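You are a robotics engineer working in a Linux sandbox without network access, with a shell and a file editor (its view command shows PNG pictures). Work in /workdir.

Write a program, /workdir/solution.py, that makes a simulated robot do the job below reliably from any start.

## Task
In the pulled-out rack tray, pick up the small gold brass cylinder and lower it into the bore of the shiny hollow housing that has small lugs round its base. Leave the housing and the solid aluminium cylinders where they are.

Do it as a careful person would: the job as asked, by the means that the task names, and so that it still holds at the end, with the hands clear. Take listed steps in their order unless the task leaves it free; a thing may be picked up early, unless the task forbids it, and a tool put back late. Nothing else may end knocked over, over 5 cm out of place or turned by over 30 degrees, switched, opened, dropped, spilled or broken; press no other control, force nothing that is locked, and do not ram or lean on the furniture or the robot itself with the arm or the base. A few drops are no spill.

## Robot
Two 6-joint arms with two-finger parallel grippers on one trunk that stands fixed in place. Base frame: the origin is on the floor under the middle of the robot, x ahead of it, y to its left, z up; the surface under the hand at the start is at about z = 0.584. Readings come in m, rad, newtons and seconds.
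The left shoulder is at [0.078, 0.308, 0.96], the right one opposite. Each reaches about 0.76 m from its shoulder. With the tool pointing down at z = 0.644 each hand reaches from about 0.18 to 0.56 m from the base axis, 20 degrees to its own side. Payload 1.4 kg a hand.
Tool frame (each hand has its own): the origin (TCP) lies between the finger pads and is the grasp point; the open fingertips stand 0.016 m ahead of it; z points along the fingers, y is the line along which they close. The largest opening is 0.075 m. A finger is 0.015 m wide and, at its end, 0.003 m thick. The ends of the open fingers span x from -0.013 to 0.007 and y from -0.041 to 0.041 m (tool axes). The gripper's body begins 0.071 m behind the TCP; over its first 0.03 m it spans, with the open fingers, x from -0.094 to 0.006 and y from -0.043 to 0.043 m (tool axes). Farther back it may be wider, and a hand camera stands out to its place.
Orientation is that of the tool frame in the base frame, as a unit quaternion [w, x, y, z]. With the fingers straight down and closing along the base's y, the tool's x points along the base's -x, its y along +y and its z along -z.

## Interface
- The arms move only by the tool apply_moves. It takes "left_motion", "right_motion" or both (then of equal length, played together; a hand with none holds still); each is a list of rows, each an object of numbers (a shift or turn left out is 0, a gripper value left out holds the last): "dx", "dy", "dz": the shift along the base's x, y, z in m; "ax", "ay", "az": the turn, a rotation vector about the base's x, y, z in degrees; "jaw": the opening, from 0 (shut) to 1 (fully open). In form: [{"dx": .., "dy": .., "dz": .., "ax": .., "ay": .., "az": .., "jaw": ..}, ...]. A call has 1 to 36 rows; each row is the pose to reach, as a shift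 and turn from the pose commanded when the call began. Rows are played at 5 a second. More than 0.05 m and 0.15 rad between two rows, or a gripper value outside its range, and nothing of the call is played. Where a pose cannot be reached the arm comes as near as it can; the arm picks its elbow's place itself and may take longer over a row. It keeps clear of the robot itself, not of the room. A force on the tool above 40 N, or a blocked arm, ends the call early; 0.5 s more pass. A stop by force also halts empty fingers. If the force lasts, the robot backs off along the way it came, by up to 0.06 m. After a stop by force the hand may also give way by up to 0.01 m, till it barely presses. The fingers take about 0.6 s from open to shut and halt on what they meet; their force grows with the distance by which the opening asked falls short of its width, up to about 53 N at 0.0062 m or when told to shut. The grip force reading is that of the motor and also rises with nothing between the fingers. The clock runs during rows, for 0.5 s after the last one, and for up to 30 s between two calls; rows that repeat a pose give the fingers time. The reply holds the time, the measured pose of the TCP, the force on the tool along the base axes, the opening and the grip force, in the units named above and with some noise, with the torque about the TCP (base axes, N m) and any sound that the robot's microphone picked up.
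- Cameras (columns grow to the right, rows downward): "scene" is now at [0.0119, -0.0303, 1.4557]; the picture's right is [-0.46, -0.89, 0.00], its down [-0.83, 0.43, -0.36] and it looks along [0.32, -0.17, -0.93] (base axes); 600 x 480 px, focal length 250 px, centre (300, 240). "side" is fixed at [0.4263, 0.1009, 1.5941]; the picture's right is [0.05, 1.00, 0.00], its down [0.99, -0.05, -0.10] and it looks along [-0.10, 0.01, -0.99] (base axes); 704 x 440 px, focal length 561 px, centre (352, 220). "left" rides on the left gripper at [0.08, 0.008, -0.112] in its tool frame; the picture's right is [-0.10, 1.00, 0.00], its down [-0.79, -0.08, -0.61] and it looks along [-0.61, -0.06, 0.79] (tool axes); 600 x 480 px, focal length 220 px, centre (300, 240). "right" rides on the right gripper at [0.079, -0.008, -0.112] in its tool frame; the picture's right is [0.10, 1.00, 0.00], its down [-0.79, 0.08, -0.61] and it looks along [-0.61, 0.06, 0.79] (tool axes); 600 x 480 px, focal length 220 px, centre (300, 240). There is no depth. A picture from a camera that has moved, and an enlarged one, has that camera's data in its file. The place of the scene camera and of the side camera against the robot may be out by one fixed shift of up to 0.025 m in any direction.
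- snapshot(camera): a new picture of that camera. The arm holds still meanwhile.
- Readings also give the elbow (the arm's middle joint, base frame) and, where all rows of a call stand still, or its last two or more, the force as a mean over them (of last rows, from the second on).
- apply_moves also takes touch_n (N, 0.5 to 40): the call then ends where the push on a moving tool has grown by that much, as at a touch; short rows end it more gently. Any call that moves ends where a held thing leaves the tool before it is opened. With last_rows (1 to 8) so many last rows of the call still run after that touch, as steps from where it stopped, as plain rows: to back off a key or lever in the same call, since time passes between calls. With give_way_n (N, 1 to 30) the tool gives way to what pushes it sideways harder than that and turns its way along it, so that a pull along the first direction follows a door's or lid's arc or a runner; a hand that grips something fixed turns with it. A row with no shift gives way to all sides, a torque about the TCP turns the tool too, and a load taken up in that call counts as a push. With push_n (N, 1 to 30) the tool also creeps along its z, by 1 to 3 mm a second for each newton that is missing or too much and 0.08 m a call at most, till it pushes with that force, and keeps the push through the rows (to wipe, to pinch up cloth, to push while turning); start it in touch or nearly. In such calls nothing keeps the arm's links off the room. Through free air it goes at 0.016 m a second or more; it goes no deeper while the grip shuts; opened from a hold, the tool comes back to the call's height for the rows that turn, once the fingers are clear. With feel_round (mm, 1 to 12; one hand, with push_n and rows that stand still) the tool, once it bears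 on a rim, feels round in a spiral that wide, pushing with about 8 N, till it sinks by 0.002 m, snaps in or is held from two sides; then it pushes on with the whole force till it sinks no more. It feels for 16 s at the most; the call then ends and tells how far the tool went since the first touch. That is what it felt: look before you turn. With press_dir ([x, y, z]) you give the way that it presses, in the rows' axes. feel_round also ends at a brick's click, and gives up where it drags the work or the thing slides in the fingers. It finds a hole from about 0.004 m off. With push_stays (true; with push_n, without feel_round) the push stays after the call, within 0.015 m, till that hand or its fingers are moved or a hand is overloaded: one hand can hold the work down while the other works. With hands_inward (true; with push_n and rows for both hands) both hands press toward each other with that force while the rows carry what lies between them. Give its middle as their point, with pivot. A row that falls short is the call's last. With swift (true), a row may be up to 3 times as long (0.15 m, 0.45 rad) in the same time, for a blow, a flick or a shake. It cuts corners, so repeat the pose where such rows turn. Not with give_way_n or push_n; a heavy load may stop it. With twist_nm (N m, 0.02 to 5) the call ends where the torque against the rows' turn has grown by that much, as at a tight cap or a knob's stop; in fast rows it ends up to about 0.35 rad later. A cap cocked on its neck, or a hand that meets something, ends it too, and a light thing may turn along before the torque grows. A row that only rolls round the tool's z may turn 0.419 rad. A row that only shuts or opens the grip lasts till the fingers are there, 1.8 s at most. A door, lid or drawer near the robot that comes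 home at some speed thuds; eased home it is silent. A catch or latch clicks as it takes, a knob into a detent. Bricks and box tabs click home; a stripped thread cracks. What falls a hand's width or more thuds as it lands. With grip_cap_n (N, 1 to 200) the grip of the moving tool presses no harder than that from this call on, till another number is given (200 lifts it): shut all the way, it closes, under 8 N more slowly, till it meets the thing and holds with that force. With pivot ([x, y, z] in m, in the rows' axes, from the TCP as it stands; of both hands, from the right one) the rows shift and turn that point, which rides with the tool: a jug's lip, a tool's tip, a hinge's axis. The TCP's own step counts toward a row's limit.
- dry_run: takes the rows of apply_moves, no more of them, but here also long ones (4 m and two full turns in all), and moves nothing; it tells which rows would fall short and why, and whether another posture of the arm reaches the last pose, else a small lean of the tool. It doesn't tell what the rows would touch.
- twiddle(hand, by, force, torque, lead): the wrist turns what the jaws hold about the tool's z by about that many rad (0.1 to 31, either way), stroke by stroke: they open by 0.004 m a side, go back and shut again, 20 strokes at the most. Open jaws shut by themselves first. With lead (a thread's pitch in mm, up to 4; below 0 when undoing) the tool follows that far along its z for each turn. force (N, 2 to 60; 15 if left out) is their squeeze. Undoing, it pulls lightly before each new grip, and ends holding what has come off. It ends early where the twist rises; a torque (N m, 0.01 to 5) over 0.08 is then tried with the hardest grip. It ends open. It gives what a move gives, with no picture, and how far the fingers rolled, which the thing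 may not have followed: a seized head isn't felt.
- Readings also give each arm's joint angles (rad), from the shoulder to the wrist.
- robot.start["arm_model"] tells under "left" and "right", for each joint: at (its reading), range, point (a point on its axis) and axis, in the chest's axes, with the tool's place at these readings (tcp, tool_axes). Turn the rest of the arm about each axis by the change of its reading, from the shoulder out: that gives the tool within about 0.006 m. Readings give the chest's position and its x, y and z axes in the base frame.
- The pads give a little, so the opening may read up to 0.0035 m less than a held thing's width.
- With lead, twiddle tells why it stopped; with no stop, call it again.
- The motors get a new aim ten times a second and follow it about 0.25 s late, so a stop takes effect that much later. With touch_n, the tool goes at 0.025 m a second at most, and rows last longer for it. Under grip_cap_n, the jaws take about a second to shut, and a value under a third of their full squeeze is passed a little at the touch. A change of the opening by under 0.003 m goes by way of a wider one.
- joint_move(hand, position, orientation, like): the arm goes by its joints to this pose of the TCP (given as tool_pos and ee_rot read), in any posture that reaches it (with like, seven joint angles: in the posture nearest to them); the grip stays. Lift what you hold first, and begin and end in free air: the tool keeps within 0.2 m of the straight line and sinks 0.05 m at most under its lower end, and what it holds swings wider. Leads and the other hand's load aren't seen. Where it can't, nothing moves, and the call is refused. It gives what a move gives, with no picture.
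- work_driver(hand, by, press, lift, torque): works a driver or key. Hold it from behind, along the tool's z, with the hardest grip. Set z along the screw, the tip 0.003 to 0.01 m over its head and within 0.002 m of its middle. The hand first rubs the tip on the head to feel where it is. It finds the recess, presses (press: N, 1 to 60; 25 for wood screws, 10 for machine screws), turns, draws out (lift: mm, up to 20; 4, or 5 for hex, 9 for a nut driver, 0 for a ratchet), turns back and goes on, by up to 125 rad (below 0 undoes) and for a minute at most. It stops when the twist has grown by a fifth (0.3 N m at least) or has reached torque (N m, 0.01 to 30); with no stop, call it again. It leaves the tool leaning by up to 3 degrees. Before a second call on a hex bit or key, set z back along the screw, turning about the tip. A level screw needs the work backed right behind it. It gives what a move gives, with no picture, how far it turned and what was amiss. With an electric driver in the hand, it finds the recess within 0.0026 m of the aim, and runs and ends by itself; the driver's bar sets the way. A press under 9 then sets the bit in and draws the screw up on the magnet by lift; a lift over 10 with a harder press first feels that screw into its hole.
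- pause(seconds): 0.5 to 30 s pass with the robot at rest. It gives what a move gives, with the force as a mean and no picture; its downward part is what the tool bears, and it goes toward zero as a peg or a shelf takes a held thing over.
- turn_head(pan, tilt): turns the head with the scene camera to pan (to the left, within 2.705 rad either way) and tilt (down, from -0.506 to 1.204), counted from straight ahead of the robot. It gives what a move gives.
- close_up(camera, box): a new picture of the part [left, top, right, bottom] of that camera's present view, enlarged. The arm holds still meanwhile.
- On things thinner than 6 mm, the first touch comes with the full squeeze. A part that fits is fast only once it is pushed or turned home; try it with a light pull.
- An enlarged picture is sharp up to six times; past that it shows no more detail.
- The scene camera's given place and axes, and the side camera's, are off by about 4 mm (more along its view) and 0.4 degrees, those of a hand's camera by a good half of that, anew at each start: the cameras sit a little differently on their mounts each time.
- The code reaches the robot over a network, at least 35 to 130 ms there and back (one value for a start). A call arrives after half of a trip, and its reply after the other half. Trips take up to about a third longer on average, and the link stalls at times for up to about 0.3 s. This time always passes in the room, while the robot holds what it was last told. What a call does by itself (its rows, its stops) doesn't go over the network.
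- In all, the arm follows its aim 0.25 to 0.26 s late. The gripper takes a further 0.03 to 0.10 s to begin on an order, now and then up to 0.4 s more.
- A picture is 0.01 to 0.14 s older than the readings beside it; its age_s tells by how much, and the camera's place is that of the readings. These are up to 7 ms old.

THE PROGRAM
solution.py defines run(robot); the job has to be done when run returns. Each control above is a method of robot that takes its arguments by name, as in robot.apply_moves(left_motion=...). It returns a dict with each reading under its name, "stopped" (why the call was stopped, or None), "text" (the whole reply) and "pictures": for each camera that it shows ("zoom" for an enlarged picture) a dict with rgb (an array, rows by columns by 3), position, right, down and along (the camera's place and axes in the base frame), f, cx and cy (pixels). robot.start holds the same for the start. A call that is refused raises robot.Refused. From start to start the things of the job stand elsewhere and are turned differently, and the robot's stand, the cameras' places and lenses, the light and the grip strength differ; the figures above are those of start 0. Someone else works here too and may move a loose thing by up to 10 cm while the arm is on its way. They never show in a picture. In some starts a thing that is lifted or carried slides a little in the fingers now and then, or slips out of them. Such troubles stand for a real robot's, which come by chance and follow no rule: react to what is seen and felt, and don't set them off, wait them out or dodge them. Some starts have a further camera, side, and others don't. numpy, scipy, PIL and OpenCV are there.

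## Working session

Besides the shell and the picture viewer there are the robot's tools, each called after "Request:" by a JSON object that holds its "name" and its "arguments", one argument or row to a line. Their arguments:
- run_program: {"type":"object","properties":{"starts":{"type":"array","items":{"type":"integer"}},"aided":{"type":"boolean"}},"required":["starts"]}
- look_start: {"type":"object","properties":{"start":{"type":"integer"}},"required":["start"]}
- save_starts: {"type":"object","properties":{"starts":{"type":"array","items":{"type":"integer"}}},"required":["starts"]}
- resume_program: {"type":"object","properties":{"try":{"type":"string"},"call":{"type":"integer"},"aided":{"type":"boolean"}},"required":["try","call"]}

Start 0 reads:
t: 0.0
left_tool_pos: [0.3728, 0.4533, 0.9417]
left_ee_rot: [0.003, -0.001, 1.0, 0.008]
left_force: [-0.6, -0.4, 0.0]
left_moment: [0.02, 0.01, 0.0]
left_grip_width: 0.0751
left_grip_force: 0.0
left_joint angles: [-0.401, 0.445, 0.0, 1.429, 1.255, 1.581, -0.4]
left_elbow: [0.183, 0.3495, 1.1989]
right_tool_pos: [0.3365, -0.2573, 0.9075]
right_ee_rot: [-0.004, 0.001, 1.0, 0.001]
right_force: [-0.4, 0.1, -0.3]
right_moment: [0.0, -0.01, 0.0]
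right_grip_width: 0.0752
right_grip_force: 0.1
right_joint angles: [0.131, 0.241, 0.0, 1.848, 1.061, 1.567, 0.131]
right_elbow: [0.1423, -0.2867, 1.2136]
chest position: [0.0001, 0.0, 0.9598]
chest axes: [[1.0, -0.0004, 0.0], [0.0004, 1.0, 0.0], [0.0, 0.0, 1.0]]
head pan, tilt: [-0.482, 1.201]
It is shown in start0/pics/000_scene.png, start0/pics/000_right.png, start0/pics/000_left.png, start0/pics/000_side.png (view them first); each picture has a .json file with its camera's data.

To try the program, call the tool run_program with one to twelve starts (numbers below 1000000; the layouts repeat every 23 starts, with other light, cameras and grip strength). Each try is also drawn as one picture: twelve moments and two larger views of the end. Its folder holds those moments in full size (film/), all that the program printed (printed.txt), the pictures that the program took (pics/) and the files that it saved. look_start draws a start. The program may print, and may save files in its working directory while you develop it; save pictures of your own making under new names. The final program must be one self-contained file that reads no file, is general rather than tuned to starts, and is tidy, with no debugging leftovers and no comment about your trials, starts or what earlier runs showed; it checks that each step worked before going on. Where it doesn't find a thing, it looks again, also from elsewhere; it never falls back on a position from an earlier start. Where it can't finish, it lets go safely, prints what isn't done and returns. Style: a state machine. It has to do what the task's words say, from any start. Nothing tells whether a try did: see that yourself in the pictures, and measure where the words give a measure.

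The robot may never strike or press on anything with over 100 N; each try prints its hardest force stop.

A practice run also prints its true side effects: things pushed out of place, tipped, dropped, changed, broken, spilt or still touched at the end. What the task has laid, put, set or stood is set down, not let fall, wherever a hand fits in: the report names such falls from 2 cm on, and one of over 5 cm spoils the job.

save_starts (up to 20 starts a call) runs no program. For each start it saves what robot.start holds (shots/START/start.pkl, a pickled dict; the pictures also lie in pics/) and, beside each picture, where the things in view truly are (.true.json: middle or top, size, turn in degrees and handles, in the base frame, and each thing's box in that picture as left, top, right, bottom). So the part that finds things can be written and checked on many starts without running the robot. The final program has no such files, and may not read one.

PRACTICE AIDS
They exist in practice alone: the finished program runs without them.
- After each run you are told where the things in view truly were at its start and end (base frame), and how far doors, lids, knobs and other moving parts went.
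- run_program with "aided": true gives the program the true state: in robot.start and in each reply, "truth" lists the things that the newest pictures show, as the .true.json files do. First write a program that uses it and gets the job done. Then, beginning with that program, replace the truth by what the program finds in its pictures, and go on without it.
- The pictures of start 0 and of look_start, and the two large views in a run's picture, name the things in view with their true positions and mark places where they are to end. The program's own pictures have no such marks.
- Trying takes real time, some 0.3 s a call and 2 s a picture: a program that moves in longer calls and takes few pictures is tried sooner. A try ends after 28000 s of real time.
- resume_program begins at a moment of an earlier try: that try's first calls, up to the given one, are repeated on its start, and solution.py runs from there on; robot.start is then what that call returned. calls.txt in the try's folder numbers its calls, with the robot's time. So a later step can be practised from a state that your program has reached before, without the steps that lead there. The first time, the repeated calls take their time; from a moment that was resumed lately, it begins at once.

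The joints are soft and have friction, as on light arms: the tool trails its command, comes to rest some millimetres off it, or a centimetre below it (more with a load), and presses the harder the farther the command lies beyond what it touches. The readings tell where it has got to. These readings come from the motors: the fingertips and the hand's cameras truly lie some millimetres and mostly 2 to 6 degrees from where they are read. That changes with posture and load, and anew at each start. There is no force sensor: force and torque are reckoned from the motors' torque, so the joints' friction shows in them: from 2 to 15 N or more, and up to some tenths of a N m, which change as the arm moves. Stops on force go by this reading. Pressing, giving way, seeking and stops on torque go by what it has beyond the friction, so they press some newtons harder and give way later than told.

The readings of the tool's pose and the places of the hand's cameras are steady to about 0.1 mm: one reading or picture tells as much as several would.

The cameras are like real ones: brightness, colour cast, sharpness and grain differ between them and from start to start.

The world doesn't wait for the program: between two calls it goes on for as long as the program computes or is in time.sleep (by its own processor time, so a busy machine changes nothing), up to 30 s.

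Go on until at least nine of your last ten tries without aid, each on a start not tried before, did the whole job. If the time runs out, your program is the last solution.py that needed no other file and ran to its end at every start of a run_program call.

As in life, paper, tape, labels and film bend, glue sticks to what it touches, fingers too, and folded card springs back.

```bash
cd /workdir; ls -laR . | head -50; cat start0/pics/*.json; nproc; free -g; python3 -c "import sys, cv2, scipy, numpy; print(sys.version, cv2.__version__, scipy.__version__, numpy.__version__)"
```

```text
.:
total 16
drwxr-xr-x  4 agent agent 4096 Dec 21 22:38 .
drwxr-xr-x 22 root  root  4096 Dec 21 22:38 ..
drwxr-xr-x  2 agent agent 4096 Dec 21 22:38 pics
drwxr-xr-x  3 agent agent 4096 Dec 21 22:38 start0

./pics:
total 8
drwxr-xr-x 2 agent agent 4096 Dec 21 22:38 .
drwxr-xr-x 4 agent agent 4096 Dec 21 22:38 ..

./start0:
total 12
drwxr-xr-x 3 agent agent 4096 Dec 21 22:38 .
drwxr-xr-x 4 agent agent 4096 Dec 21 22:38 ..
drwxr-xr-x 2 agent agent 4096 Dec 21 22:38 pics

./start0/pics:
total 1712
drwxr-xr-x 2 agent agent   4096 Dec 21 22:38 .
drwxr-xr-x 3 agent agent   4096 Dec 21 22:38 ..
-rw-r--r-- 1 agent agent    198 Jan  1  1970 000_left.json
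-rw-r--r-- 1 agent agent 404114 Jan  1  1970 000_left.png
-rw-r--r-- 1 agent agent    198 Jan  1  1970 000_right.json
-rw-r--r-- 1 agent agent 415848 Jan  1  1970 000_right.png
-rw-r--r-- 1 agent agent    198 Jan  1  1970 000_scene.json
-rw-r--r-- 1 agent agent 457205 Jan  1  1970 000_scene.png
-rw-r--r-- 1 agent agent    195 Jan  1  1970 000_side.json
-rw-r--r-- 1 agent agent 446087 Jan  1  1970 000_side.png
{"position": [0.2938, 0.4588, 1.0532], "right": [0.0975, 0.9951, 0.0161], "down": [0.7824, -0.0867, 0.6168], "along": [0.6151, -0.0475, -0.787], "f": 220.3, "cx": 300.0, "cy": 240.0, "age_s": 0.033}{"position": [0.2581, -0.265, 1.0204], "right": [-0.0947, 0.9955, 0.0036], "down": [0.7928, 0.0732, 0.6052], "along": [0.6021, 0.0601, -0.7961], "f": 220.3, "cx": 300.0, "cy": 240.0, "age_s": 0.049}{"position": [0.0119, -0.0303, 1.4557], "right": [-0.4633, -0.8862, 0.0], "down": [-0.826, 0.4318, -0.3624], "along": [0.3211, -0.1679, -0.932], "f": 249.9, "cx": 300.0, "cy": 240.0, "age_s": 0.043}{"position": [0.4263, 0.1009, 1.5941], "right": [0.0498, 0.9988, 0.0], "down": [0.9937, -0.0495, -0.1002], "along": [-0.1001, 0.005, -0.995], "f": 560.9, "cx": 352.0, "cy": 220.0, "age_s": 0.032}2
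               total        used        free      shared  buff/cache   available
Mem:               3           0           3           0           0           3
Swap:              0           0           0
3.13.15 (main, Aug  5 2026, 12:25:43) [GCC 15.3.0] 4.12.0 1.16.1 2.3.5
```

View /workdir/start0/pics/000_scene.png

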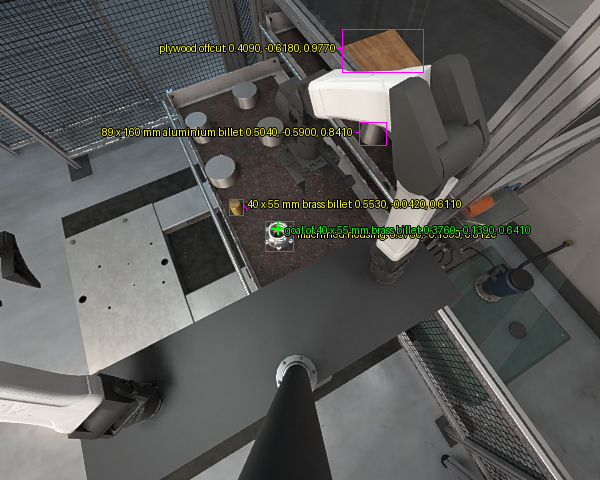

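View /workdir/start0/pics/000_right.png

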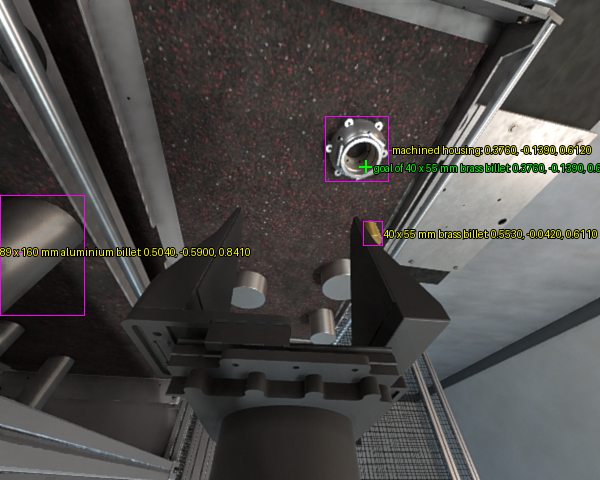

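View /workdir/start0/pics/000_left.png

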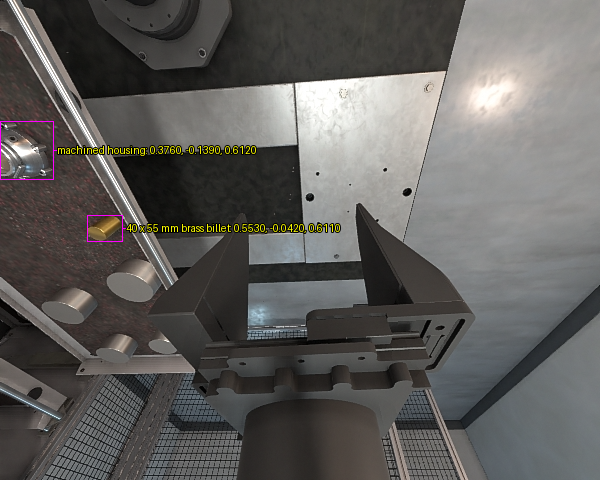

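View /workdir/start0/pics/000_side.png

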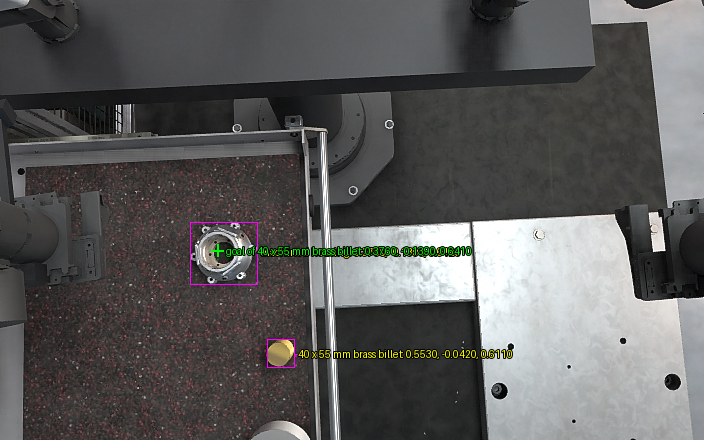

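Request:
{"name": "save_starts", "arguments": {
  "starts": [0,1,2,3,4,5,6,7,8,9,10,11]
}}

```text
shots/0: start.pkl, pics/000_scene.true.json, pics/000_right.true.json, pics/000_left.true.json, pics/000_side.true.json
shots/1: start.pkl, pics/000_scene.true.json, pics/000_right.true.json, pics/000_left.true.json, pics/000_side.true.json
shots/2: start.pkl, pics/000_scene.true.json, pics/000_right.true.json, pics/000_left.true.json, pics/000_side.true.json
shots/3: start.pkl, pics/000_scene.true.json, pics/000_right.true.json, pics/000_left.true.json, pics/000_side.true.json
shots/4: start.pkl, pics/000_scene.true.json, pics/000_right.true.json, pics/000_left.true.json, pics/000_side.true.json
shots/5: start.pkl, pics/000_scene.true.json, pics/000_right.true.json, pics/000_left.true.json, pics/000_side.true.json
shots/6: start.pkl, pics/000_scene.true.json, pics/000_right.true.json, pics/000_left.true.json, pics/000_side.true.json
shots/7: start.pkl, pics/000_scene.true.json, pics/000_right.true.json, pics/000_left.true.json, pics/000_side.true.json
shots/8: start.pkl, pics/000_scene.true.json, pics/000_right.true.json, pics/000_left.true.json, pics/000_side.true.json
shots/9: start.pkl, pics/000_scene.true.json, pics/000_right.true.json, pics/000_left.true.json, pics/000_side.true.json
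shots/10: start.pkl, pics/000_scene.true.json, pics/000_right.true.json, pics/000_left.true.json, pics/000_side.true.json
shots/11: start.pkl, pics/000_scene.true.json, pics/000_right.true.json, pics/000_left.true.json, pics/000_side.true.json
```

```bash
cd /workdir; ls -R shots/0; for f in shots/0/pics/*.true.json; do echo $f; cat $f; echo; done; python3 -c "
import pickle
s=pickle.load(open('shots/0/start.pkl','rb'))
for k,v in s.items():
    if k=='pictures':
        for c,p in v.items(): print(c,{a:(b if a!='rgb' else b.shape) for a,b in p.items()})
    else: print(k,repr(v))
"
```

```text
shots/0:
pics
start.pkl

shots/0/pics:
000_left.json
000_left.png
000_left.true.json
000_right.json
000_right.png
000_right.true.json
000_scene.json
000_scene.png
000_scene.true.json
000_side.json
000_side.png
000_side.true.json
shots/0/pics/000_left.true.json
{"time_s": 0.0, "things": [{"name": "40 x 55 mm brass billet", "centre": [0.553, -0.042, 0.611], "size": [0.04, 0.04, 0.055], "yaw": 65.0, "tilt": 0, "foot_top_z": [0.584, 0.639], "box": [87, 215, 122, 241]}, {"name": "machined housing", "centre": [0.376, -0.139, 0.612], "size": [0.117, 0.103, 0.056], "yaw": 155.0, "tilt": 0, "foot_top_z": [0.584, 0.64], "box": [0, 121, 53, 179]}, {"name": "plywood offcut", "centre": [0.409, -0.618, 0.977], "size": [0.542, 0.204, 0.012], "yaw": 180.0, "tilt": 0, "foot_top_z": [0.971, 0.983]}, {"name": "89 x 160 mm aluminium billet", "centre": [0.504, -0.59, 0.841], "size": [0.089, 0.089, 0.16], "yaw": -160.0, "tilt": 0, "foot_top_z": [0.761, 0.921]}]}
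shots/0/pics/000_right.true.json
{"time_s": 0.0, "things": [{"name": "40 x 55 mm brass billet", "centre": [0.553, -0.042, 0.611], "size": [0.04, 0.04, 0.055], "yaw": 65.0, "tilt": 0, "foot_top_z": [0.584, 0.639], "box": [363, 221, 382, 245]}, {"name": "machined housing", "centre": [0.376, -0.139, 0.612], "size": [0.117, 0.103, 0.056], "yaw": 155.0, "tilt": 0, "foot_top_z": [0.584, 0.64], "box": [325, 116, 388, 181]}, {"name": "plywood offcut", "centre": [0.409, -0.618, 0.977], "size": [0.542, 0.204, 0.012], "yaw": 180.0, "tilt": 0, "foot_top_z": [0.971, 0.983]}, {"name": "89 x 160 mm aluminium billet", "centre": [0.504, -0.59, 0.841], "size": [0.089, 0.089, 0.16], "yaw": -160.0, "tilt": 0, "foot_top_z": [0.761, 0.921], "box": [0, 195, 84, 315]}]}
shots/0/pics/000_scene.true.json
{"time_s": 0.0, "things": [{"name": "40 x 55 mm brass billet", "centre": [0.553, -0.042, 0.611], "size": [0.04, 0.04, 0.055], "yaw": 65.0, "tilt": 0, "foot_top_z": [0.584, 0.639], "box": [229, 199, 243, 215]}, {"name": "machined housing", "centre": [0.376, -0.139, 0.612], "size": [0.117, 0.103, 0.056], "yaw": 155.0, "tilt": 0, "foot_top_z": [0.584, 0.64], "box": [265, 221, 293, 251]}, {"name": "plywood offcut", "centre": [0.409, -0.618, 0.977], "size": [0.542, 0.204, 0.012], "yaw": 180.0, "tilt": 0, "foot_top_z": [0.971, 0.983], "box": [342, 29, 423, 72]}, {"name": "89 x 160 mm aluminium billet", "centre": [0.504, -0.59, 0.841], "size": [0.089, 0.089, 0.16], "yaw": -160.0, "tilt": 0, "foot_top_z": [0.761, 0.921], "box": [359, 122, 386, 145]}]}
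shots/0/pics/000_side.true.json
{"time_s": 0.0, "things": [{"name": "40 x 55 mm brass billet", "centre": [0.553, -0.042, 0.611], "size": [0.04, 0.04, 0.055], "yaw": 65.0, "tilt": 0, "foot_top_z": [0.584, 0.639], "box": [267, 339, 294, 367]}, {"name": "machined housing", "centre": [0.376, -0.139, 0.612], "size": [0.117, 0.103, 0.056], "yaw": 155.0, "tilt": 0, "foot_top_z": [0.584, 0.64], "box": [190, 222, 257, 284]}, {"name": "plywood offcut", "centre": [0.409, -0.618, 0.977], "size": [0.542, 0.204, 0.012], "yaw": 180.0, "tilt": 0, "foot_top_z": [0.971, 0.983]}, {"name": "89 x 160 mm aluminium billet", "centre": [0.504, -0.59, 0.841], "size": [0.089, 0.089, 0.16], "yaw": -160.0, "tilt": 0, "foot_top_z": [0.761, 0.921]}]}
stopped None
text 't: 0.0\nleft_tool_pos: [0.3728, 0.4533, 0.9417]\nleft_ee_rot: [0.003, -0.001, 1.0, 0.008]\nleft_force: [-0.6, -0.4, 0.0]\nleft_moment: [0.02, 0.01, 0.0]\nleft_grip_width: 0.0751\nleft_grip_force: 0.0\nleft_joint angles: [-0.401, 0.445, 0.0, 1.429, 1.255, 1.581, -0.4]\nleft_elbow: [0.183, 0.3495, 1.1989]\nright_tool_pos: [0.3365, -0.2573, 0.9075]\nright_ee_rot: [-0.004, 0.001, 1.0, 0.001]\nright_force: [-0.4, 0.1, -0.3]\nright_moment: [0.0, -0.01, 0.0]\nright_grip_width: 0.0752\nright_grip_force: 0.1\nright_joint angles: [0.131, 0.241, 0.0, 1.848, 1.061, 1.567, 0.131]\nright_elbow: [0.1423, -0.2867, 1.2136]\nchest position: [0.0001, 0.0, 0.9598]\nchest axes: [[1.0, -0.0004, 0.0], [0.0004, 1.0, 0.0], [0.0, 0.0, 1.0]]\nhead pan, tilt: [-0.482, 1.201]'
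t 0.0
left_tool_pos [0.3728, 0.4533, 0.9417]
left_ee_rot [0.003, -0.001, 1.0, 0.008]
left_force [-0.6, -0.4, 0.0]
left_moment [0.02, 0.01, 0.0]
left_grip_width 0.0751
left_grip_force 0.0
left_joint angles [-0.401, 0.445, 0.0, 1.429, 1.255, 1.581, -0.4]
left_elbow [0.183, 0.3495, 1.1989]
right_tool_pos [0.3365, -0.2573, 0.9075]
right_ee_rot [-0.004, 0.001, 1.0, 0.001]
right_force [-0.4, 0.1, -0.3]
right_moment [0.0, -0.01, 0.0]
right_grip_width 0.0752
right_grip_force 0.1
right_joint angles [0.131, 0.241, 0.0, 1.848, 1.061, 1.567, 0.131]
right_elbow [0.1423, -0.2867, 1.2136]
chest position [0.0001, 0.0, 0.9598]
chest axes [[1.0, -0.0004, 0.0], [0.0004, 1.0, 0.0], [0.0, 0.0, 1.0]]
head pan, tilt [-0.482, 1.201]
scene {'position': array([ 0.0119, -0.0303,  1.4557]), 'right': array([-0.4633, -0.8862,  0.    ]), 'down': array([-0.826 ,  0.4318, -0.3624]), 'along': array([ 0.3211, -0.1679, -0.932 ]), 'f': 249.9, 'cx': 300.0, 'cy': 240.0, 'age_s': 0.043, 'rgb': (480, 600, 3)}
right {'position': array([ 0.2581, -0.265 ,  1.0204]), 'right': array([-0.0947,  0.9955,  0.0036]), 'down': array([0.7928, 0.0732, 0.6052]), 'along': array([ 0.6021,  0.0601, -0.7961]), 'f': 220.3, 'cx': 300.0, 'cy': 240.0, 'age_s': 0.049, 'rgb': (480, 600, 3)}
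left {'position': array([0.2938, 0.4588, 1.0532]), 'right': array([0.0975, 0.9951, 0.0161]), 'down': array([ 0.7824, -0.0867,  0.6168]), 'along': array([ 0.6151, -0.0475, -0.787 ]), 'f': 220.3, 'cx': 300.0, 'cy': 240.0, 'age_s': 0.033, 'rgb': (480, 600, 3)}
side {'position': array([0.4263, 0.1009, 1.5941]), 'right': array([0.0498, 0.9988, 0.    ]), 'down': array([ 0.9937, -0.0495, -0.1002]), 'along': array([-0.1001,  0.005 , -0.995 ]), 'f': 560.9, 'cx': 352.0, 'cy': 220.0, 'age_s': 0.032, 'rgb': (440, 704, 3)}
arm_model {'left': {'at': [-0.40177, 0.44454, 0.0, 1.43012, 1.25437, 1.58214, -0.39951], 'range': [[-2.58309, 3.01942], [-1.53589, 2.05949], [0.0, 0.0], [0.03491, 3.05433], [-1.53589, 1.53589], [0.03491, 3.10669], [-2.05949, 2.05949]], 'point': [[0.06, 0.3, -0.0409], [0.0784, 0.3078, 0.0], [0.0784, 0.3078, 0.0], [0.1829, 0.3522, 0.2383], [0.4146, 0.4506, 0.2223], [0.4518, 0.4664, 0.1488], [0.4157, 0.4515, 0.113]], 'axis': [[0.0, 0.0, -1.0], [-0.391, 0.9204, 0.0], [0.0, 0.0, 0.0], [-0.391, 0.9204, 0.0], [-0.391, 0.9204, 0.0], [0.9203, 0.3909, 0.0126], [-0.0071, -0.0153, 0.9999]], 'slides': [False, False, False, False, False, False, False], 'tcp': [0.3726, 0.4534, -0.0183], 'tool_axes': [[-1.0, -0.0021, -0.0072], [-0.0022, 0.9999, 0.0153], [0.0071, 0.0153, -0.9999]]}, 'right': {'at': [0.13073, 0.24103, 0.0, 1.84761, 1.06186, 1.56731, 0.13142], 'range': [[-2.58309, 3.01942], [-1.53589, 2.05949], [0.0, 0.0], [0.03491, 3.05433], [-1.53589, 1.53589], [0.03491, 3.10669], [-2.05949, 2.05949]], 'point': [[0.06, -0.3, -0.0409], [0.0798, -0.2974, 0.0], [0.0798, -0.2974, 0.0], [0.1423, -0.2892, 0.2564], [0.3828, -0.2575, 0.1872], [0.4213, -0.2525, 0.1129], [0.3818, -0.2576, 0.0779]], 'axis': [[0.0, 0.0, 1.0], [-0.1303, 0.9915, 0.0], [0.0, 0.0, 0.0], [-0.1303, 0.9915, 0.0], [-0.1303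, 0.9915, 0.0], [-0.9914, -0.1303, 0.009], [-0.0094, 0.0023, -1.0]], 'slides': [False, False, False, False, False, False, False], 'tcp': [0.3366, -0.2572, -0.0527], 'tool_axes': [[-1.0, 0.0007, 0.0094], [0.0007, 1.0, 0.0023], [-0.0094, 0.0023, -1.0]]}}
```

```bash
cd /workdir; cat > tools_show.py <<'EOF'
import pickle, json, sys, numpy as np
from PIL import Image, ImageDraw
def sheet(starts, cam, out, cols=3):
    ims=[]
    for s in starts:
        st=pickle.load(open(f'shots/{s}/start.pkl','rb'))
        if cam not in st['pictures']: continue
        im=Image.fromarray(st['pictures'][cam]['rgb']); ImageDraw.Draw(im).text((5,5),str(s),fill=(255,255,0)); ims.append(im)
    w,h=ims[0].size
    rows=(len(ims)+cols-1)//cols
    S=Image.new('RGB',(w*cols,h*rows))
    for i,im in enumerate(ims): S.paste(im,((i%cols)*w,(i//cols)*h))
    S.save(out)
if __name__=='__main__':
    sheet([int(a) for a in sys.argv[3:]], sys.argv[1], sys.argv[2])
EOF
mkdir -p v; python3 tools_show.py scene v/scene_a.png 0 1 2 3 4 5;  python3 tools_show.py scene v/scene_b.png 6 7 8 9 10 11; python3 tools_show.py right v/right_a.png 0 1 2 3 4 5
python3 -c "
import pickle,json
for i in range(12):
    s=pickle.load(open(f'shots/{i}/start.pkl','rb'))
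    t=json.load(open(f'shots/{i}/pics/000_scene.true.json'))
    print(i,list(s['pictures']),s['left_tool_pos'],s['right_tool_pos'],s['head pan, tilt'],s['chest position'],s['pictures']['right']['f'],s['pictures']['scene']['f'])
    for x in t['things']: print('    ',x['name'],x['centre'],x['size'],x['yaw'],x['foot_top_z'])
"
```

```text
0 ['scene', 'right', 'left', 'side'] [0.3728, 0.4533, 0.9417] [0.3365, -0.2573, 0.9075] [-0.482, 1.201] [0.0001, 0.0, 0.9598] 220.3 249.9
     40 x 55 mm brass billet [0.553, -0.042, 0.611] [0.04, 0.04, 0.055] 65.0 [0.584, 0.639]
     machined housing [0.376, -0.139, 0.612] [0.117, 0.103, 0.056] 155.0 [0.584, 0.64]
     plywood offcut [0.409, -0.618, 0.977] [0.542, 0.204, 0.012] 180.0 [0.971, 0.983]
     89 x 160 mm aluminium billet [0.504, -0.59, 0.841] [0.089, 0.089, 0.16] -160.0 [0.761, 0.921]
1 ['scene', 'right', 'left', 'side'] [0.2707, -0.0214, 0.9442] [0.314, -0.3114, 0.9267] [-0.438, 1.201] [-0.0001, -0.0001, 0.9599] 220.3 260.0
     40 x 55 mm brass billet [0.427, -0.151, 0.611] [0.04, 0.04, 0.055] -98.0 [0.584, 0.639]
     machined housing [0.232, -0.109, 0.612] [0.117, 0.103, 0.056] 75.0 [0.584, 0.64]
     plywood offcut [0.409, -0.618, 0.977] [0.542, 0.204, 0.012] -180.0 [0.971, 0.983]
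     89 x 160 mm aluminium billet [0.504, -0.59, 0.841] [0.089, 0.089, 0.16] -160.0 [0.761, 0.921]
2 ['scene', 'right', 'left', 'side'] [0.3242, 0.0828, 0.9351] [0.3154, -0.2367, 0.8596] [-0.141, 1.201] [-0.0001, -0.0, 0.9599] 220.3 225.3
     40 x 55 mm brass billet [0.435, -0.014, 0.611] [0.04, 0.04, 0.055] 61.0 [0.584, 0.639]
     machined housing [0.311, -0.079, 0.612] [0.117, 0.103, 0.056] -40.0 [0.584, 0.64]
     89 x 160 mm aluminium billet [0.504, -0.59, 0.841] [0.089, 0.089, 0.16] -160.0 [0.761, 0.921]
     plywood offcut [0.409, -0.618, 0.977] [0.542, 0.204, 0.012] 180.0 [0.971, 0.983]
     120 x 57 mm aluminium disc [0.585, -0.054, 0.612] [0.12, 0.12, 0.057] -175.0 [0.584, 0.641]
3 ['scene', 'right', 'left', 'side'] [0.3286, 0.0608, 0.9348] [0.3342, -0.2109, 0.9262] [-0.305, 1.171] [-0.0001, -0.0002, 0.96] 220.3 247.9
     40 x 55 mm brass billet [0.479, -0.009, 0.611] [0.04, 0.04, 0.055] 152.0 [0.584, 0.639]
     machined housing [0.287, -0.122, 0.612] [0.117, 0.103, 0.056] 42.0 [0.584, 0.64]
     plywood offcut [0.459, -0.618, 0.977] [0.542, 0.204, 0.012] 180.0 [0.971, 0.983]
     120 x 57 mm aluminium disc [0.597, -0.054, 0.612] [0.12, 0.12, 0.057] -175.0 [0.584, 0.641]
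     89 x 160 mm aluminium billet [0.554, -0.59, 0.841] [0.089, 0.089, 0.16] -160.0 [0.761, 0.921]
4 ['scene', 'right', 'left', 'side'] [0.2704, -0.0305, 0.8697] [0.2756, -0.3562, 0.8751] [0.038, 1.019] [-0.0001, -0.0001, 0.9602] 220.3 239.9
     40 x 55 mm brass billet [0.586, -0.281, 0.611] [0.04, 0.04, 0.055] 78.0 [0.584, 0.639]
     machined housing [0.339, -0.178, 0.612] [0.117, 0.103, 0.056] 150.0 [0.584, 0.64]
     plywood offcut [0.409, -0.618, 0.977] [0.542, 0.204, 0.012] -180.0 [0.971, 0.983]
     89 x 160 mm aluminium billet [0.504, -0.59, 0.841] [0.089, 0.089, 0.16] -160.0 [0.761, 0.921]
5 ['scene', 'right', 'left', 'side'] [0.2732, 0.0031, 0.9438] [0.2457, -0.3362, 0.8859] [-0.764, 1.201] [0.0001, -0.0001, 0.9601] 220.3 258.8
     40 x 55 mm brass billet [0.445, -0.122, 0.611] [0.04, 0.04, 0.055] -131.0 [0.584, 0.639]
     machined housing [0.293, -0.189, 0.612] [0.117, 0.103, 0.056] -167.0 [0.584, 0.64]
     plywood offcut [0.409, -0.618, 0.977] [0.542, 0.204, 0.012] -180.0 [0.971, 0.983]
     89 x 160 mm aluminium billet [0.504, -0.59, 0.841] [0.089, 0.089, 0.16] -160.0 [0.761, 0.921]
6 ['scene', 'right', 'left', 'side'] [0.3184, 0.0994, 0.9357] [0.3369, -0.2034, 0.9585] [-0.052, 0.983] [-0.0001, -0.0, 0.9599] 220.3 256.3
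     40 x 55 mm brass billet [0.553, -0.051, 0.611] [0.04, 0.04, 0.055] 87.0 [0.584, 0.639]
     machined housing [0.435, -0.083, 0.612] [0.117, 0.103, 0.056] -44.0 [0.584, 0.64]
     plywood offcut [0.409, -0.618, 0.977] [0.542, 0.204, 0.012] 180.0 [0.971, 0.983]
     89 x 160 mm aluminium billet [0.504, -0.59, 0.841] [0.089, 0.089, 0.16] -160.0 [0.761, 0.921]
7 ['scene', 'right', 'left', 'side'] [0.3208, 0.0944, 0.9114] [0.3495, -0.2588, 0.8856] [-0.452, 1.047] [-0.0001, 0.0001, 0.9601] 220.3 274.2
     40 x 55 mm brass billet [0.575, -0.122, 0.611] [0.04, 0.04, 0.055] 90.0 [0.584, 0.639]
     machined housing [0.421, -0.078, 0.612] [0.117, 0.103, 0.056] -163.0 [0.584, 0.64]
     plywood offcut [0.459, -0.618, 0.977] [0.542, 0.204, 0.012] 180.0 [0.971, 0.983]
     89 x 160 mm aluminium billet [0.554, -0.59, 0.841] [0.089, 0.089, 0.16] -160.0 [0.761, 0.921]
8 ['scene', 'right', 'left', 'side'] [0.2737, 0.002, 0.9327] [0.328, -0.2941, 0.883] [-0.047, 1.201] [0.0, 0.0001, 0.96] 220.3 276.2
     40 x 55 mm brass billet [0.509, -0.248, 0.611] [0.04, 0.04, 0.055] -151.0 [0.584, 0.639]
     machined housing [0.317, -0.096, 0.612] [0.117, 0.103, 0.056] 18.0 [0.584, 0.64]
     plywood offcut [0.409, -0.618, 0.977] [0.542, 0.204, 0.012] 180.0 [0.971, 0.983]
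     89 x 160 mm aluminium billet [0.504, -0.59, 0.841] [0.089, 0.089, 0.16] -160.0 [0.761, 0.921]
9 ['scene', 'right', 'left', 'side'] [0.2706, 0.0293, 0.9542] [0.3773, -0.2344, 0.9467] [0.017, 1.201] [0.0002, -0.0002, 0.9601] 220.3 247.9
     40 x 55 mm brass billet [0.537, -0.092, 0.611] [0.04, 0.04, 0.055] -63.0 [0.584, 0.639]
     machined housing [0.417, -0.107, 0.612] [0.117, 0.103, 0.056] 9.0 [0.584, 0.64]
     plywood offcut [0.409, -0.618, 0.977] [0.542, 0.204, 0.012] 180.0 [0.971, 0.983]
     89 x 160 mm aluminium billet [0.504, -0.59, 0.841] [0.089, 0.089, 0.16] -160.0 [0.761, 0.921]
10 ['scene', 'right', 'left', 'side'] [0.2722, -0.0025, 0.9529] [0.3799, -0.3004, 0.9326] [0.141, 1.201] [-0.0001, -0.0001, 0.9601] 220.3 296.7
     40 x 55 mm brass billet [0.478, -0.181, 0.611] [0.04, 0.04, 0.055] -58.0 [0.584, 0.639]
     machined housing [0.292, -0.079, 0.612] [0.117, 0.103, 0.056] 75.0 [0.584, 0.64]
     plywood offcut [0.459, -0.618, 0.977] [0.542, 0.204, 0.012] 180.0 [0.971, 0.983]
     89 x 160 mm aluminium billet [0.554, -0.59, 0.841] [0.089, 0.089, 0.16] -160.0 [0.761, 0.921]
11 ['scene', 'right', 'left', 'side'] [0.272, -0.0351, 0.8677] [0.289, -0.3756, 0.9329] [-0.051, 0.927] [0.0, 0.0, 0.9601] 220.3 255.0
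     40 x 55 mm brass billet [0.52, -0.184, 0.611] [0.04, 0.04, 0.055] 153.0 [0.584, 0.639]
     machined housing [0.411, -0.256, 0.612] [0.117, 0.103, 0.056] 75.0 [0.584, 0.64]
     plywood offcut [0.409, -0.668, 0.977] [0.542, 0.204, 0.012] -180.0 [0.971, 0.983]
     89 x 160 mm aluminium billet [0.504, -0.64, 0.841] [0.089, 0.089, 0.16] -160.0 [0.761, 0.921]
```

View /workdir/v/scene_a.png

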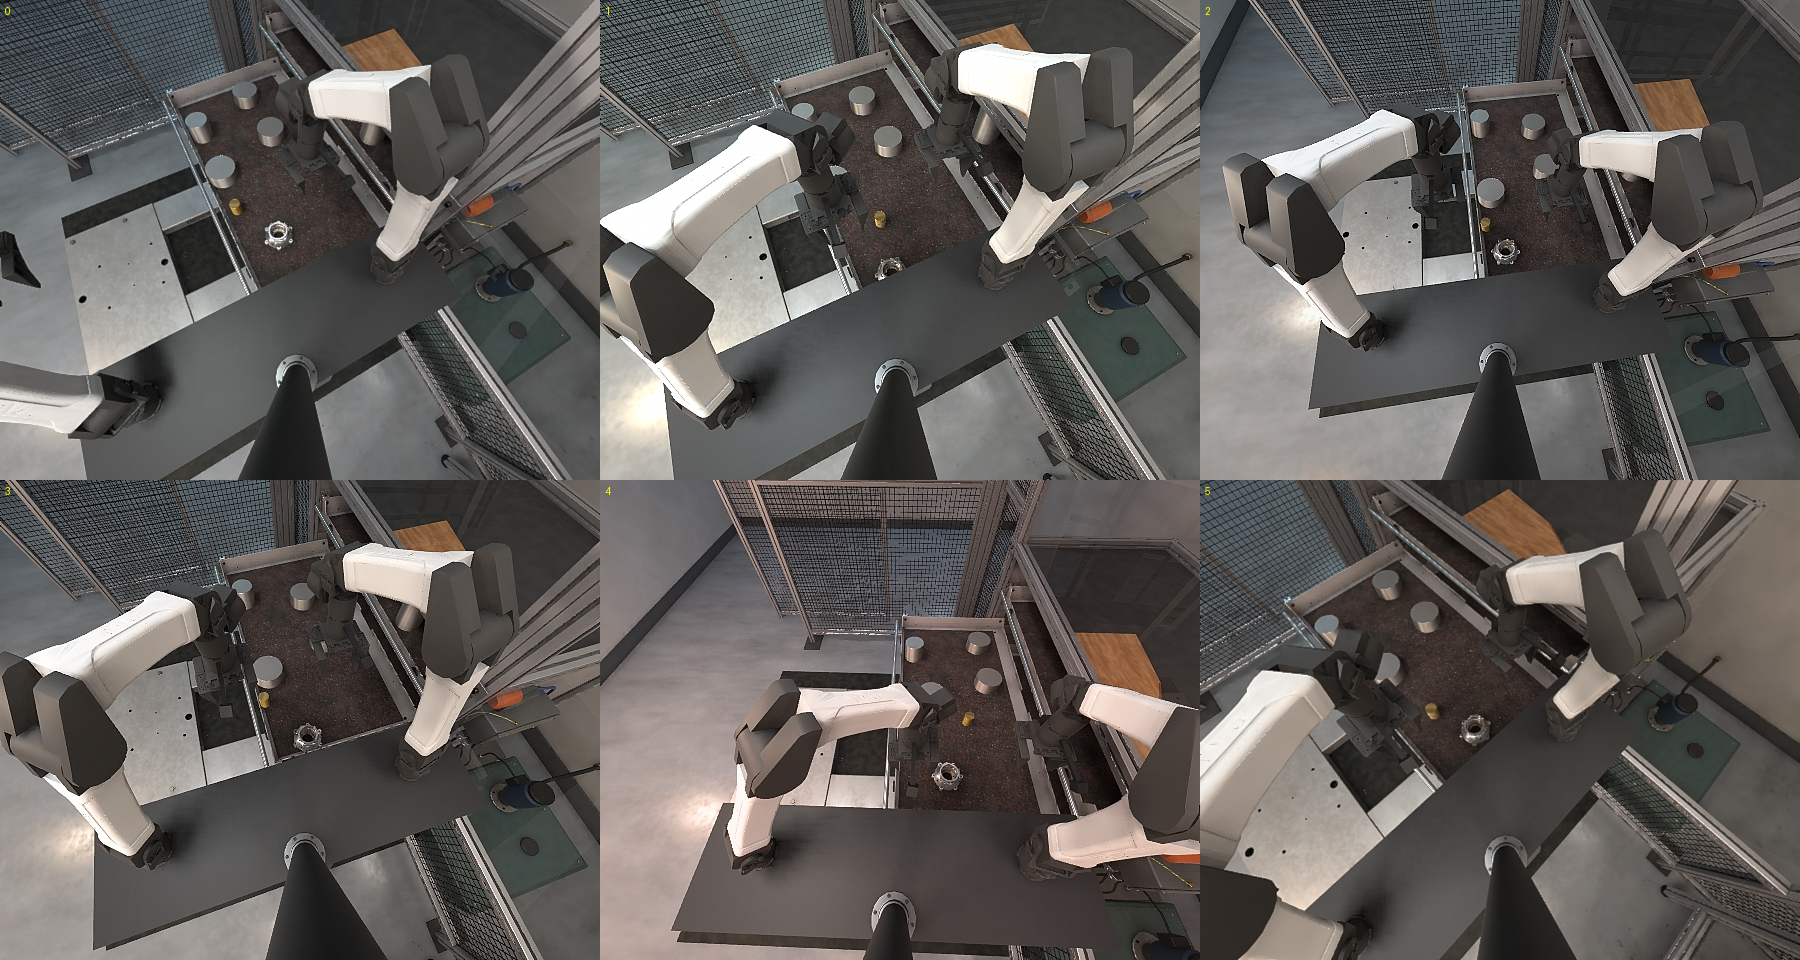

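View /workdir/v/scene_b.png

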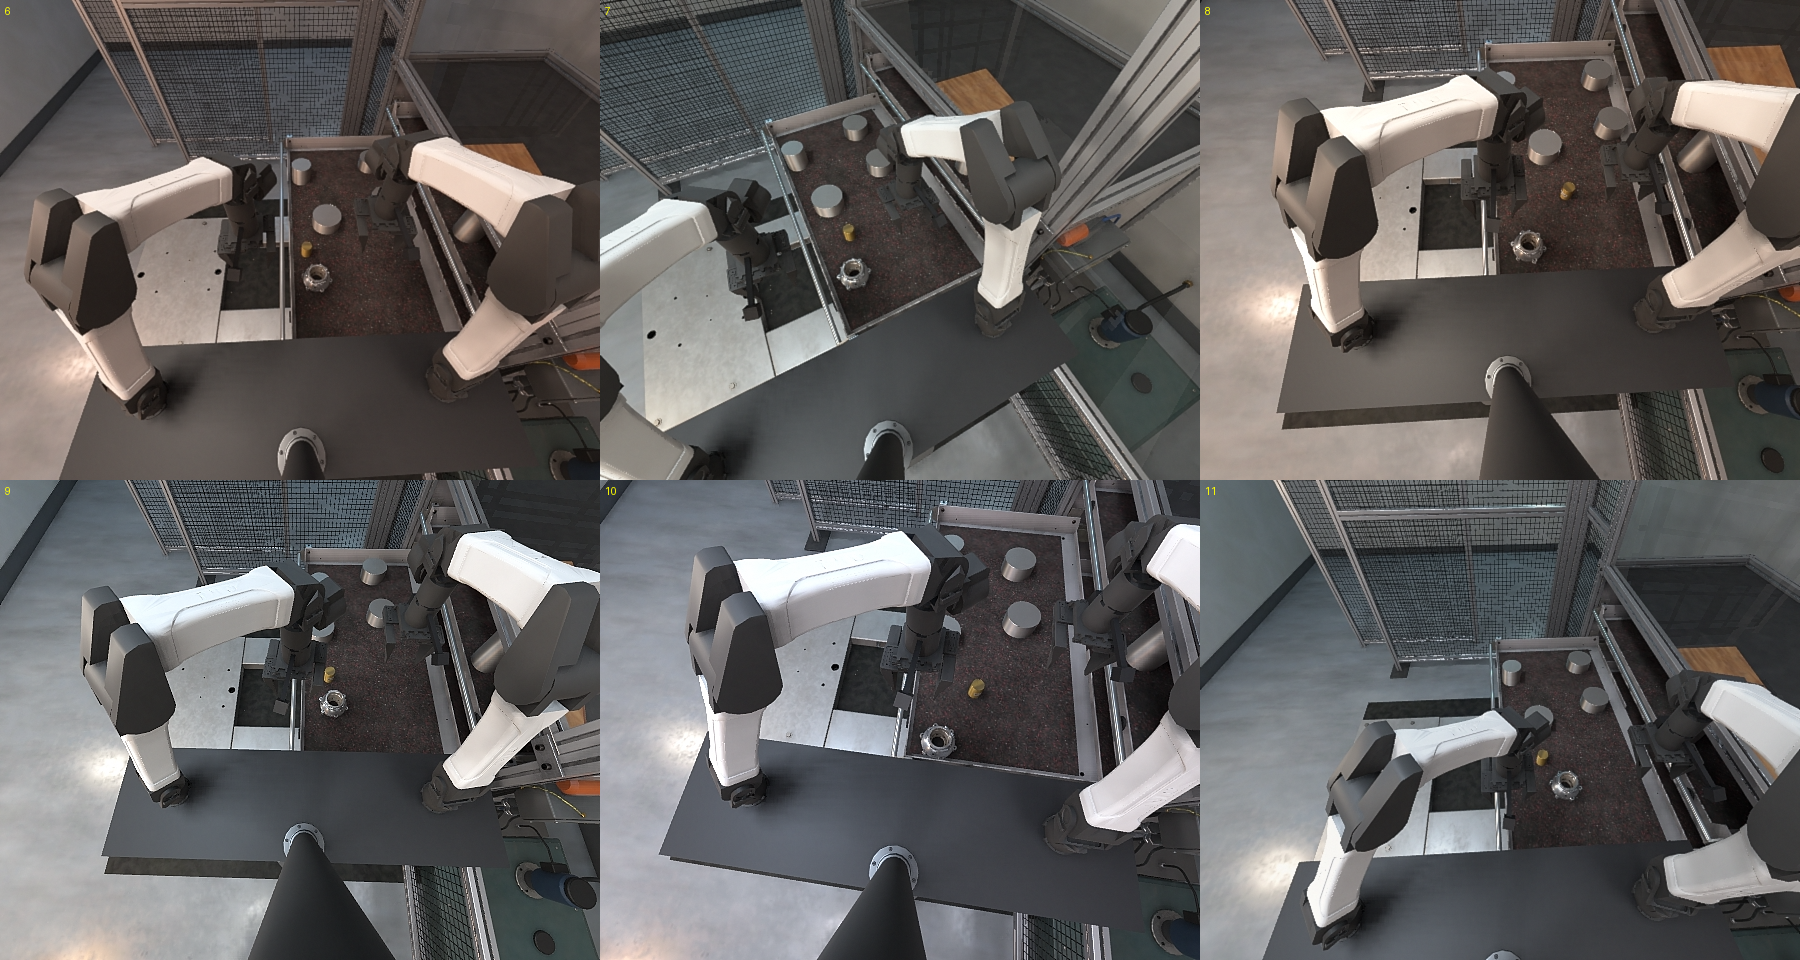

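View /workdir/v/right_a.png

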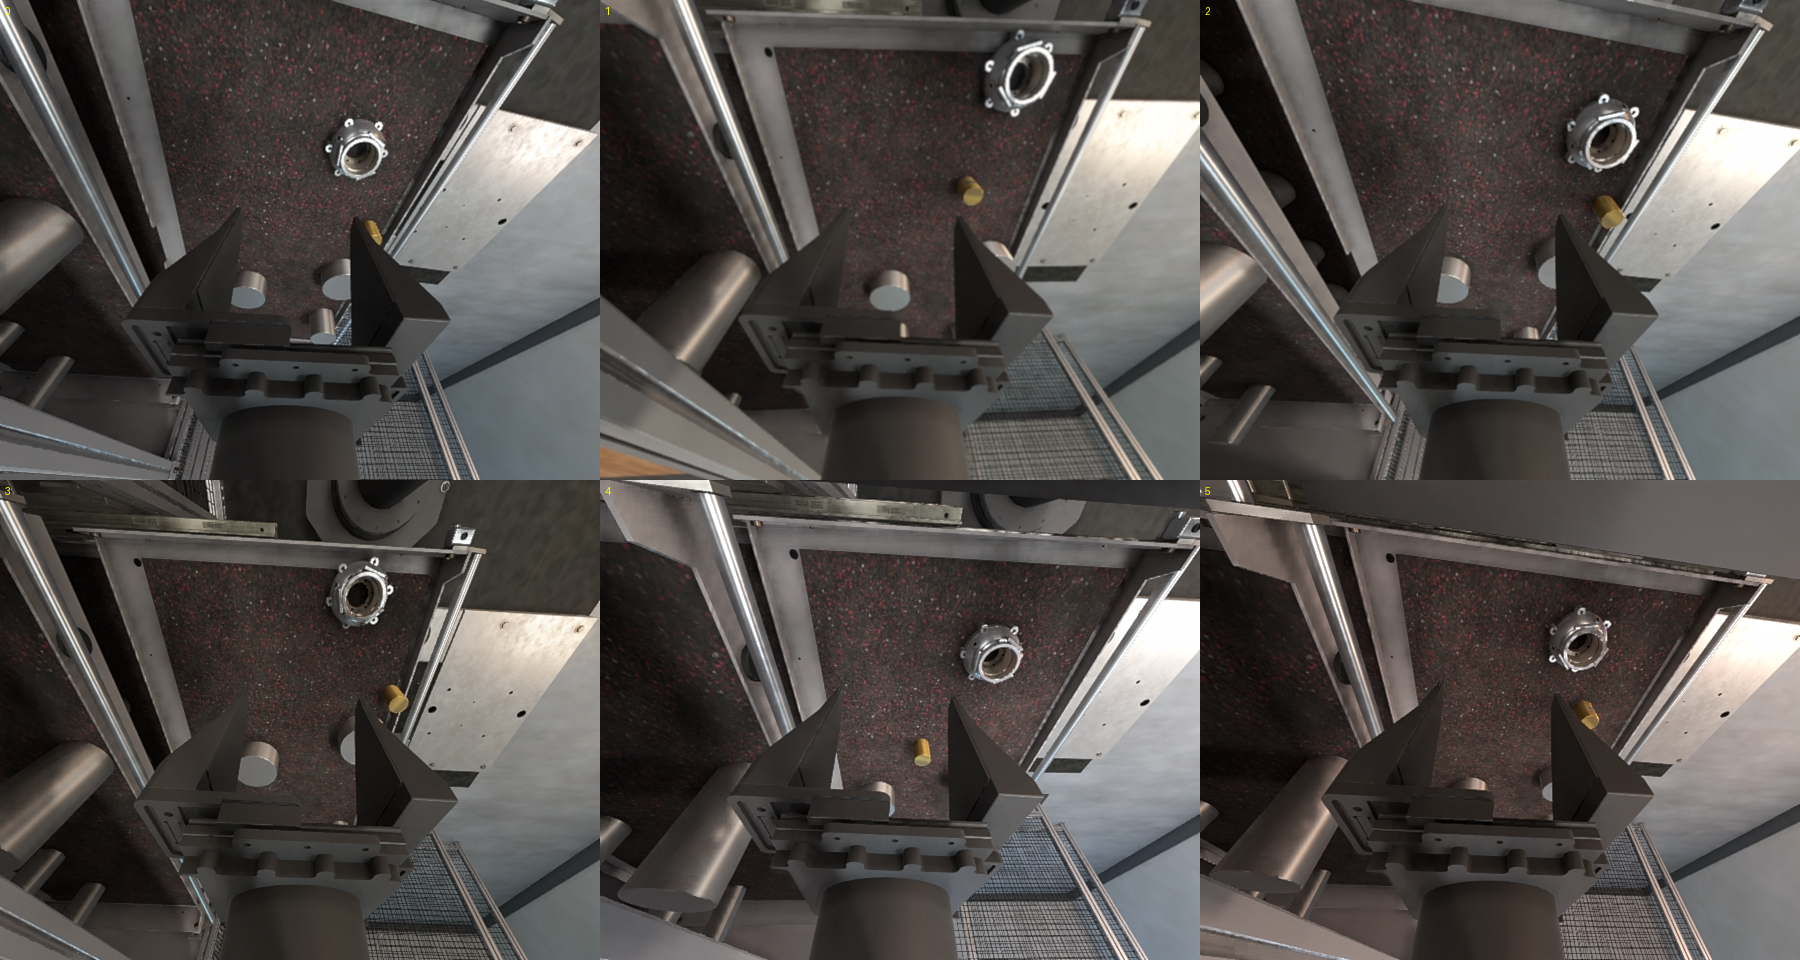

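```bash
cd /workdir; cat > lib0.py <<'EOF'
import numpy as np, pickle, math
from scipy.spatial.transform import Rotation as Rot
def quatR(q): return Rot.from_quat([q[1],q[2],q[3],q[0]]).as_matrix()
DOWN=np.diag([-1.,1.,-1.])
def Rz(deg): return Rot.from_euler('z',deg,degrees=True).as_matrix()
def Ry(deg): return Rot.from_euler('y',deg,degrees=True).as_matrix()
class Arm:
    def __init__(s,robot,hand='right'):
        s.r=robot; s.h=hand; s.last=robot.start; s.log=[]
        s.cp=s.pos.copy(); s.cR=s.R.copy()
    @property
    def pos(s): return np.array(s.last[s.h+'_tool_pos'])
    @property
    def R(s): return quatR(s.last[s.h+'_ee_rot'])
    def rows(s,p,R,step=0.04,jaw=None,hold=1):
        d=np.array(p)-s.cp; rv=Rot.from_matrix(R@s.cR.T).as_rotvec()
        n=max(1,math.ceil(np.linalg.norm(d)/step),math.ceil(np.linalg.norm(rv)/0.12))
        out=[]
        for i in list(range(1,n+1))+[n]*hold:
            f=i/n; r=dict(zip(['dx','dy','dz','ax','ay','az'],[float(x) for x in np.r_[d*f,np.degrees(rv)*f]]))
            if jaw is not None: r['jaw']=jaw
            out.append(r)
        return out
    def go(s,p,R=None,step=0.04,jaw=None,hold=1,**kw):
        R=s.cR if R is None else R
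        s.last=s.r.apply_moves(**{s.h+'_motion':s.rows(p,R,step,jaw,hold)},**kw)
        s.cp=np.array(p,float); s.cR=R
        e=np.degrees(Rot.from_matrix(s.R@R.T).as_rotvec())
        print('go',np.round(p,4),'err mm',np.round((s.pos-s.cp)*1e3,1),'deg',np.round(e,1),'F',s.last[s.h+'_force'],'w',s.last[s.h+'_grip_width'],s.last['stopped'],list(s.last.get('pictures',{})))
        s.log.append(s.last)
        return s.last
def thing(rep,name):
    for t in rep.get('truth',[]):
        if name in t['name']: return t
def project(pic,P):
    d=np.array(P)-pic['position']
    z=d@pic['along']
    return np.array([pic['cx']+pic['f']*(d@pic['right'])/z,pic['cy']+pic['f']*(d@pic['down'])/z])
EOF
cat > exp1.py <<'EOF'
def run(robot):
    print(robot.start['truth'])
    H=np.array(thing(robot.start,'housing')['centre']); B=np.array(thing(robot.start,'brass')['centre'])
    a=Arm(robot)
    H[2]=0.64
    for off in ([-0.0,0,0.16],[0.08,0,0.10],[0.06,0,0.04],[0,0,0.06]):
        r=a.go(H+off,DOWN)
        print(r['text'])
        pic=r['pictures']['right']
        u,v=project(pic,H); s=0.085*pic['f']/np.linalg.norm(H-pic['position'])
        z=robot.close_up(camera='right',box=[int(max(0,u-s)),int(max(0,v-s)),int(u+s),int(v+s)])
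        print({k:(v if k!='pictures' else {c:{x:(y if x!='rgb' else y.shape) for x,y in p.items()} for c,p in v.items()}) for k,v in z.items()})
        a.log.append(z)
    pickle.dump(a.log,open('log.pkl','wb'))
EOF
cat lib0.py exp1.py > solution.py
```

```text
(no output)
```

Request:
{"name": "run_program", "arguments": {
  "starts": [0],
  "aided": true
}}

```text
start 0: the program crashed; ended at 2 s after 1 calls; force stops 0; side effects: none; picture: runs/002_start0/film.png
truly, at the start (base frame, m): 40 x 55 mm brass billet middle [0.553, -0.042, 0.611], turned 65.0 degrees; machined housing middle [0.376, -0.139, 0.612], turned 155.0 degrees; plywood offcut middle [0.409, -0.618, 0.977], turned 180.0 degrees; 89 x 160 mm aluminium billet middle [0.504, -0.59, 0.841], turned -160.0 degrees
truly, at the end (base frame, m): 40 x 55 mm brass billet middle [0.553, -0.042, 0.611], turned 65.0 degrees; machined housing middle [0.376, -0.139, 0.612], turned 155.0 degrees; upper middle rack drawer middle [0.7, -0.256, 0.576], slid to 0.527 (shut 0.0, open 0.527); 120 x 57 mm aluminium disc middle [0.733, -0.054, 0.612], turned -175.0 degrees
truly, parts that move: upper middle rack drawer slides from 0 (shut) to 527 (open) mm: 527 at the start, 527 to 527 on the way, 527 at the end
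[{'name': '40 x 55 mm brass billet', 'centre': [0.553, -0.042, 0.611], 'size': [0.04, 0.04, 0.055], 'yaw': 65.0, 'tilt': 0, 'foot_top_z': [0.584, 0.639]}, {'name': 'machined housing', 'centre': [0.376, -0.139, 0.612], 'size': [0.117, 0.103, 0.056], 'yaw': 155.0, 'tilt': 0, 'foot_top_z': [0.584, 0.64]}, {'name': 'plywood offcut', 'centre': [0.409, -0.618, 0.977], 'size': [0.542, 0.204, 0.012], 'yaw': 180.0, 'tilt': 0, 'foot_top_z': [0.971, 0.983]}, {'name': '89 x 160 mm aluminium billet', 'centre': [0.504, -0.59, 0.841], 'size': [0.089, 0.089, 0.16], 'yaw': -160.0, 'tilt': 0, 'foot_top_z': [0.761, 0.921]}]
go [ 0.376 -0.139  0.8  ] err mm [-1.7 -3.4  3.2] deg [0.1 0.5 0.2] F [-3.8, -1.5, 1.8] w 0.0752 None []
t: 1.9
left_tool_pos: [0.3728, 0.4533, 0.9417]
left_ee_rot: [0.003, -0.001, 1.0, 0.008]
left_force: [-0.4, 0.7, -0.3]
left_moment: [0.0, -0.01, 0.0]
left_grip_width: 0.0751
left_grip_force: 0.0
left_joint angles: [-0.401, 0.445, 0.0, 1.429, 1.253, 1.583, -0.4]
left_elbow: [0.183, 0.3495, 1.1989]
right_tool_pos: [0.3743, -0.1424, 0.8032]
right_ee_rot: [-0.004, -0.002, 1.0, 0.001]
right_force: [-3.8, -1.5, 1.8]
right_moment: [0.02, 0.04, 0.04]
right_grip_width: 0.0752
right_grip_force: 0.1
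right_joint angles: [0.414, 0.635, 0.0, 1.714, 0.799, 1.566, 0.41]
right_elbow: [0.2202, -0.2269, 1.1724]
right joints allow a turn about the tool's z of: [1.571, -2.618]
chest position: [0.0001, 0.0, 0.9598]
chest axes: [[1.0, 0.0, 0.0], [0.0, 1.0, 0.0], [0.0, 0.0, 1.0]]
head pan, tilt: [-0.482, 1.201]
Traceback (most recent call last):
  File "solution.py", line 47, in run
    pic=r['pictures']['right']
        ~~~~~~~~~~~~~^^^^^^^^^
KeyError: 'right'
```

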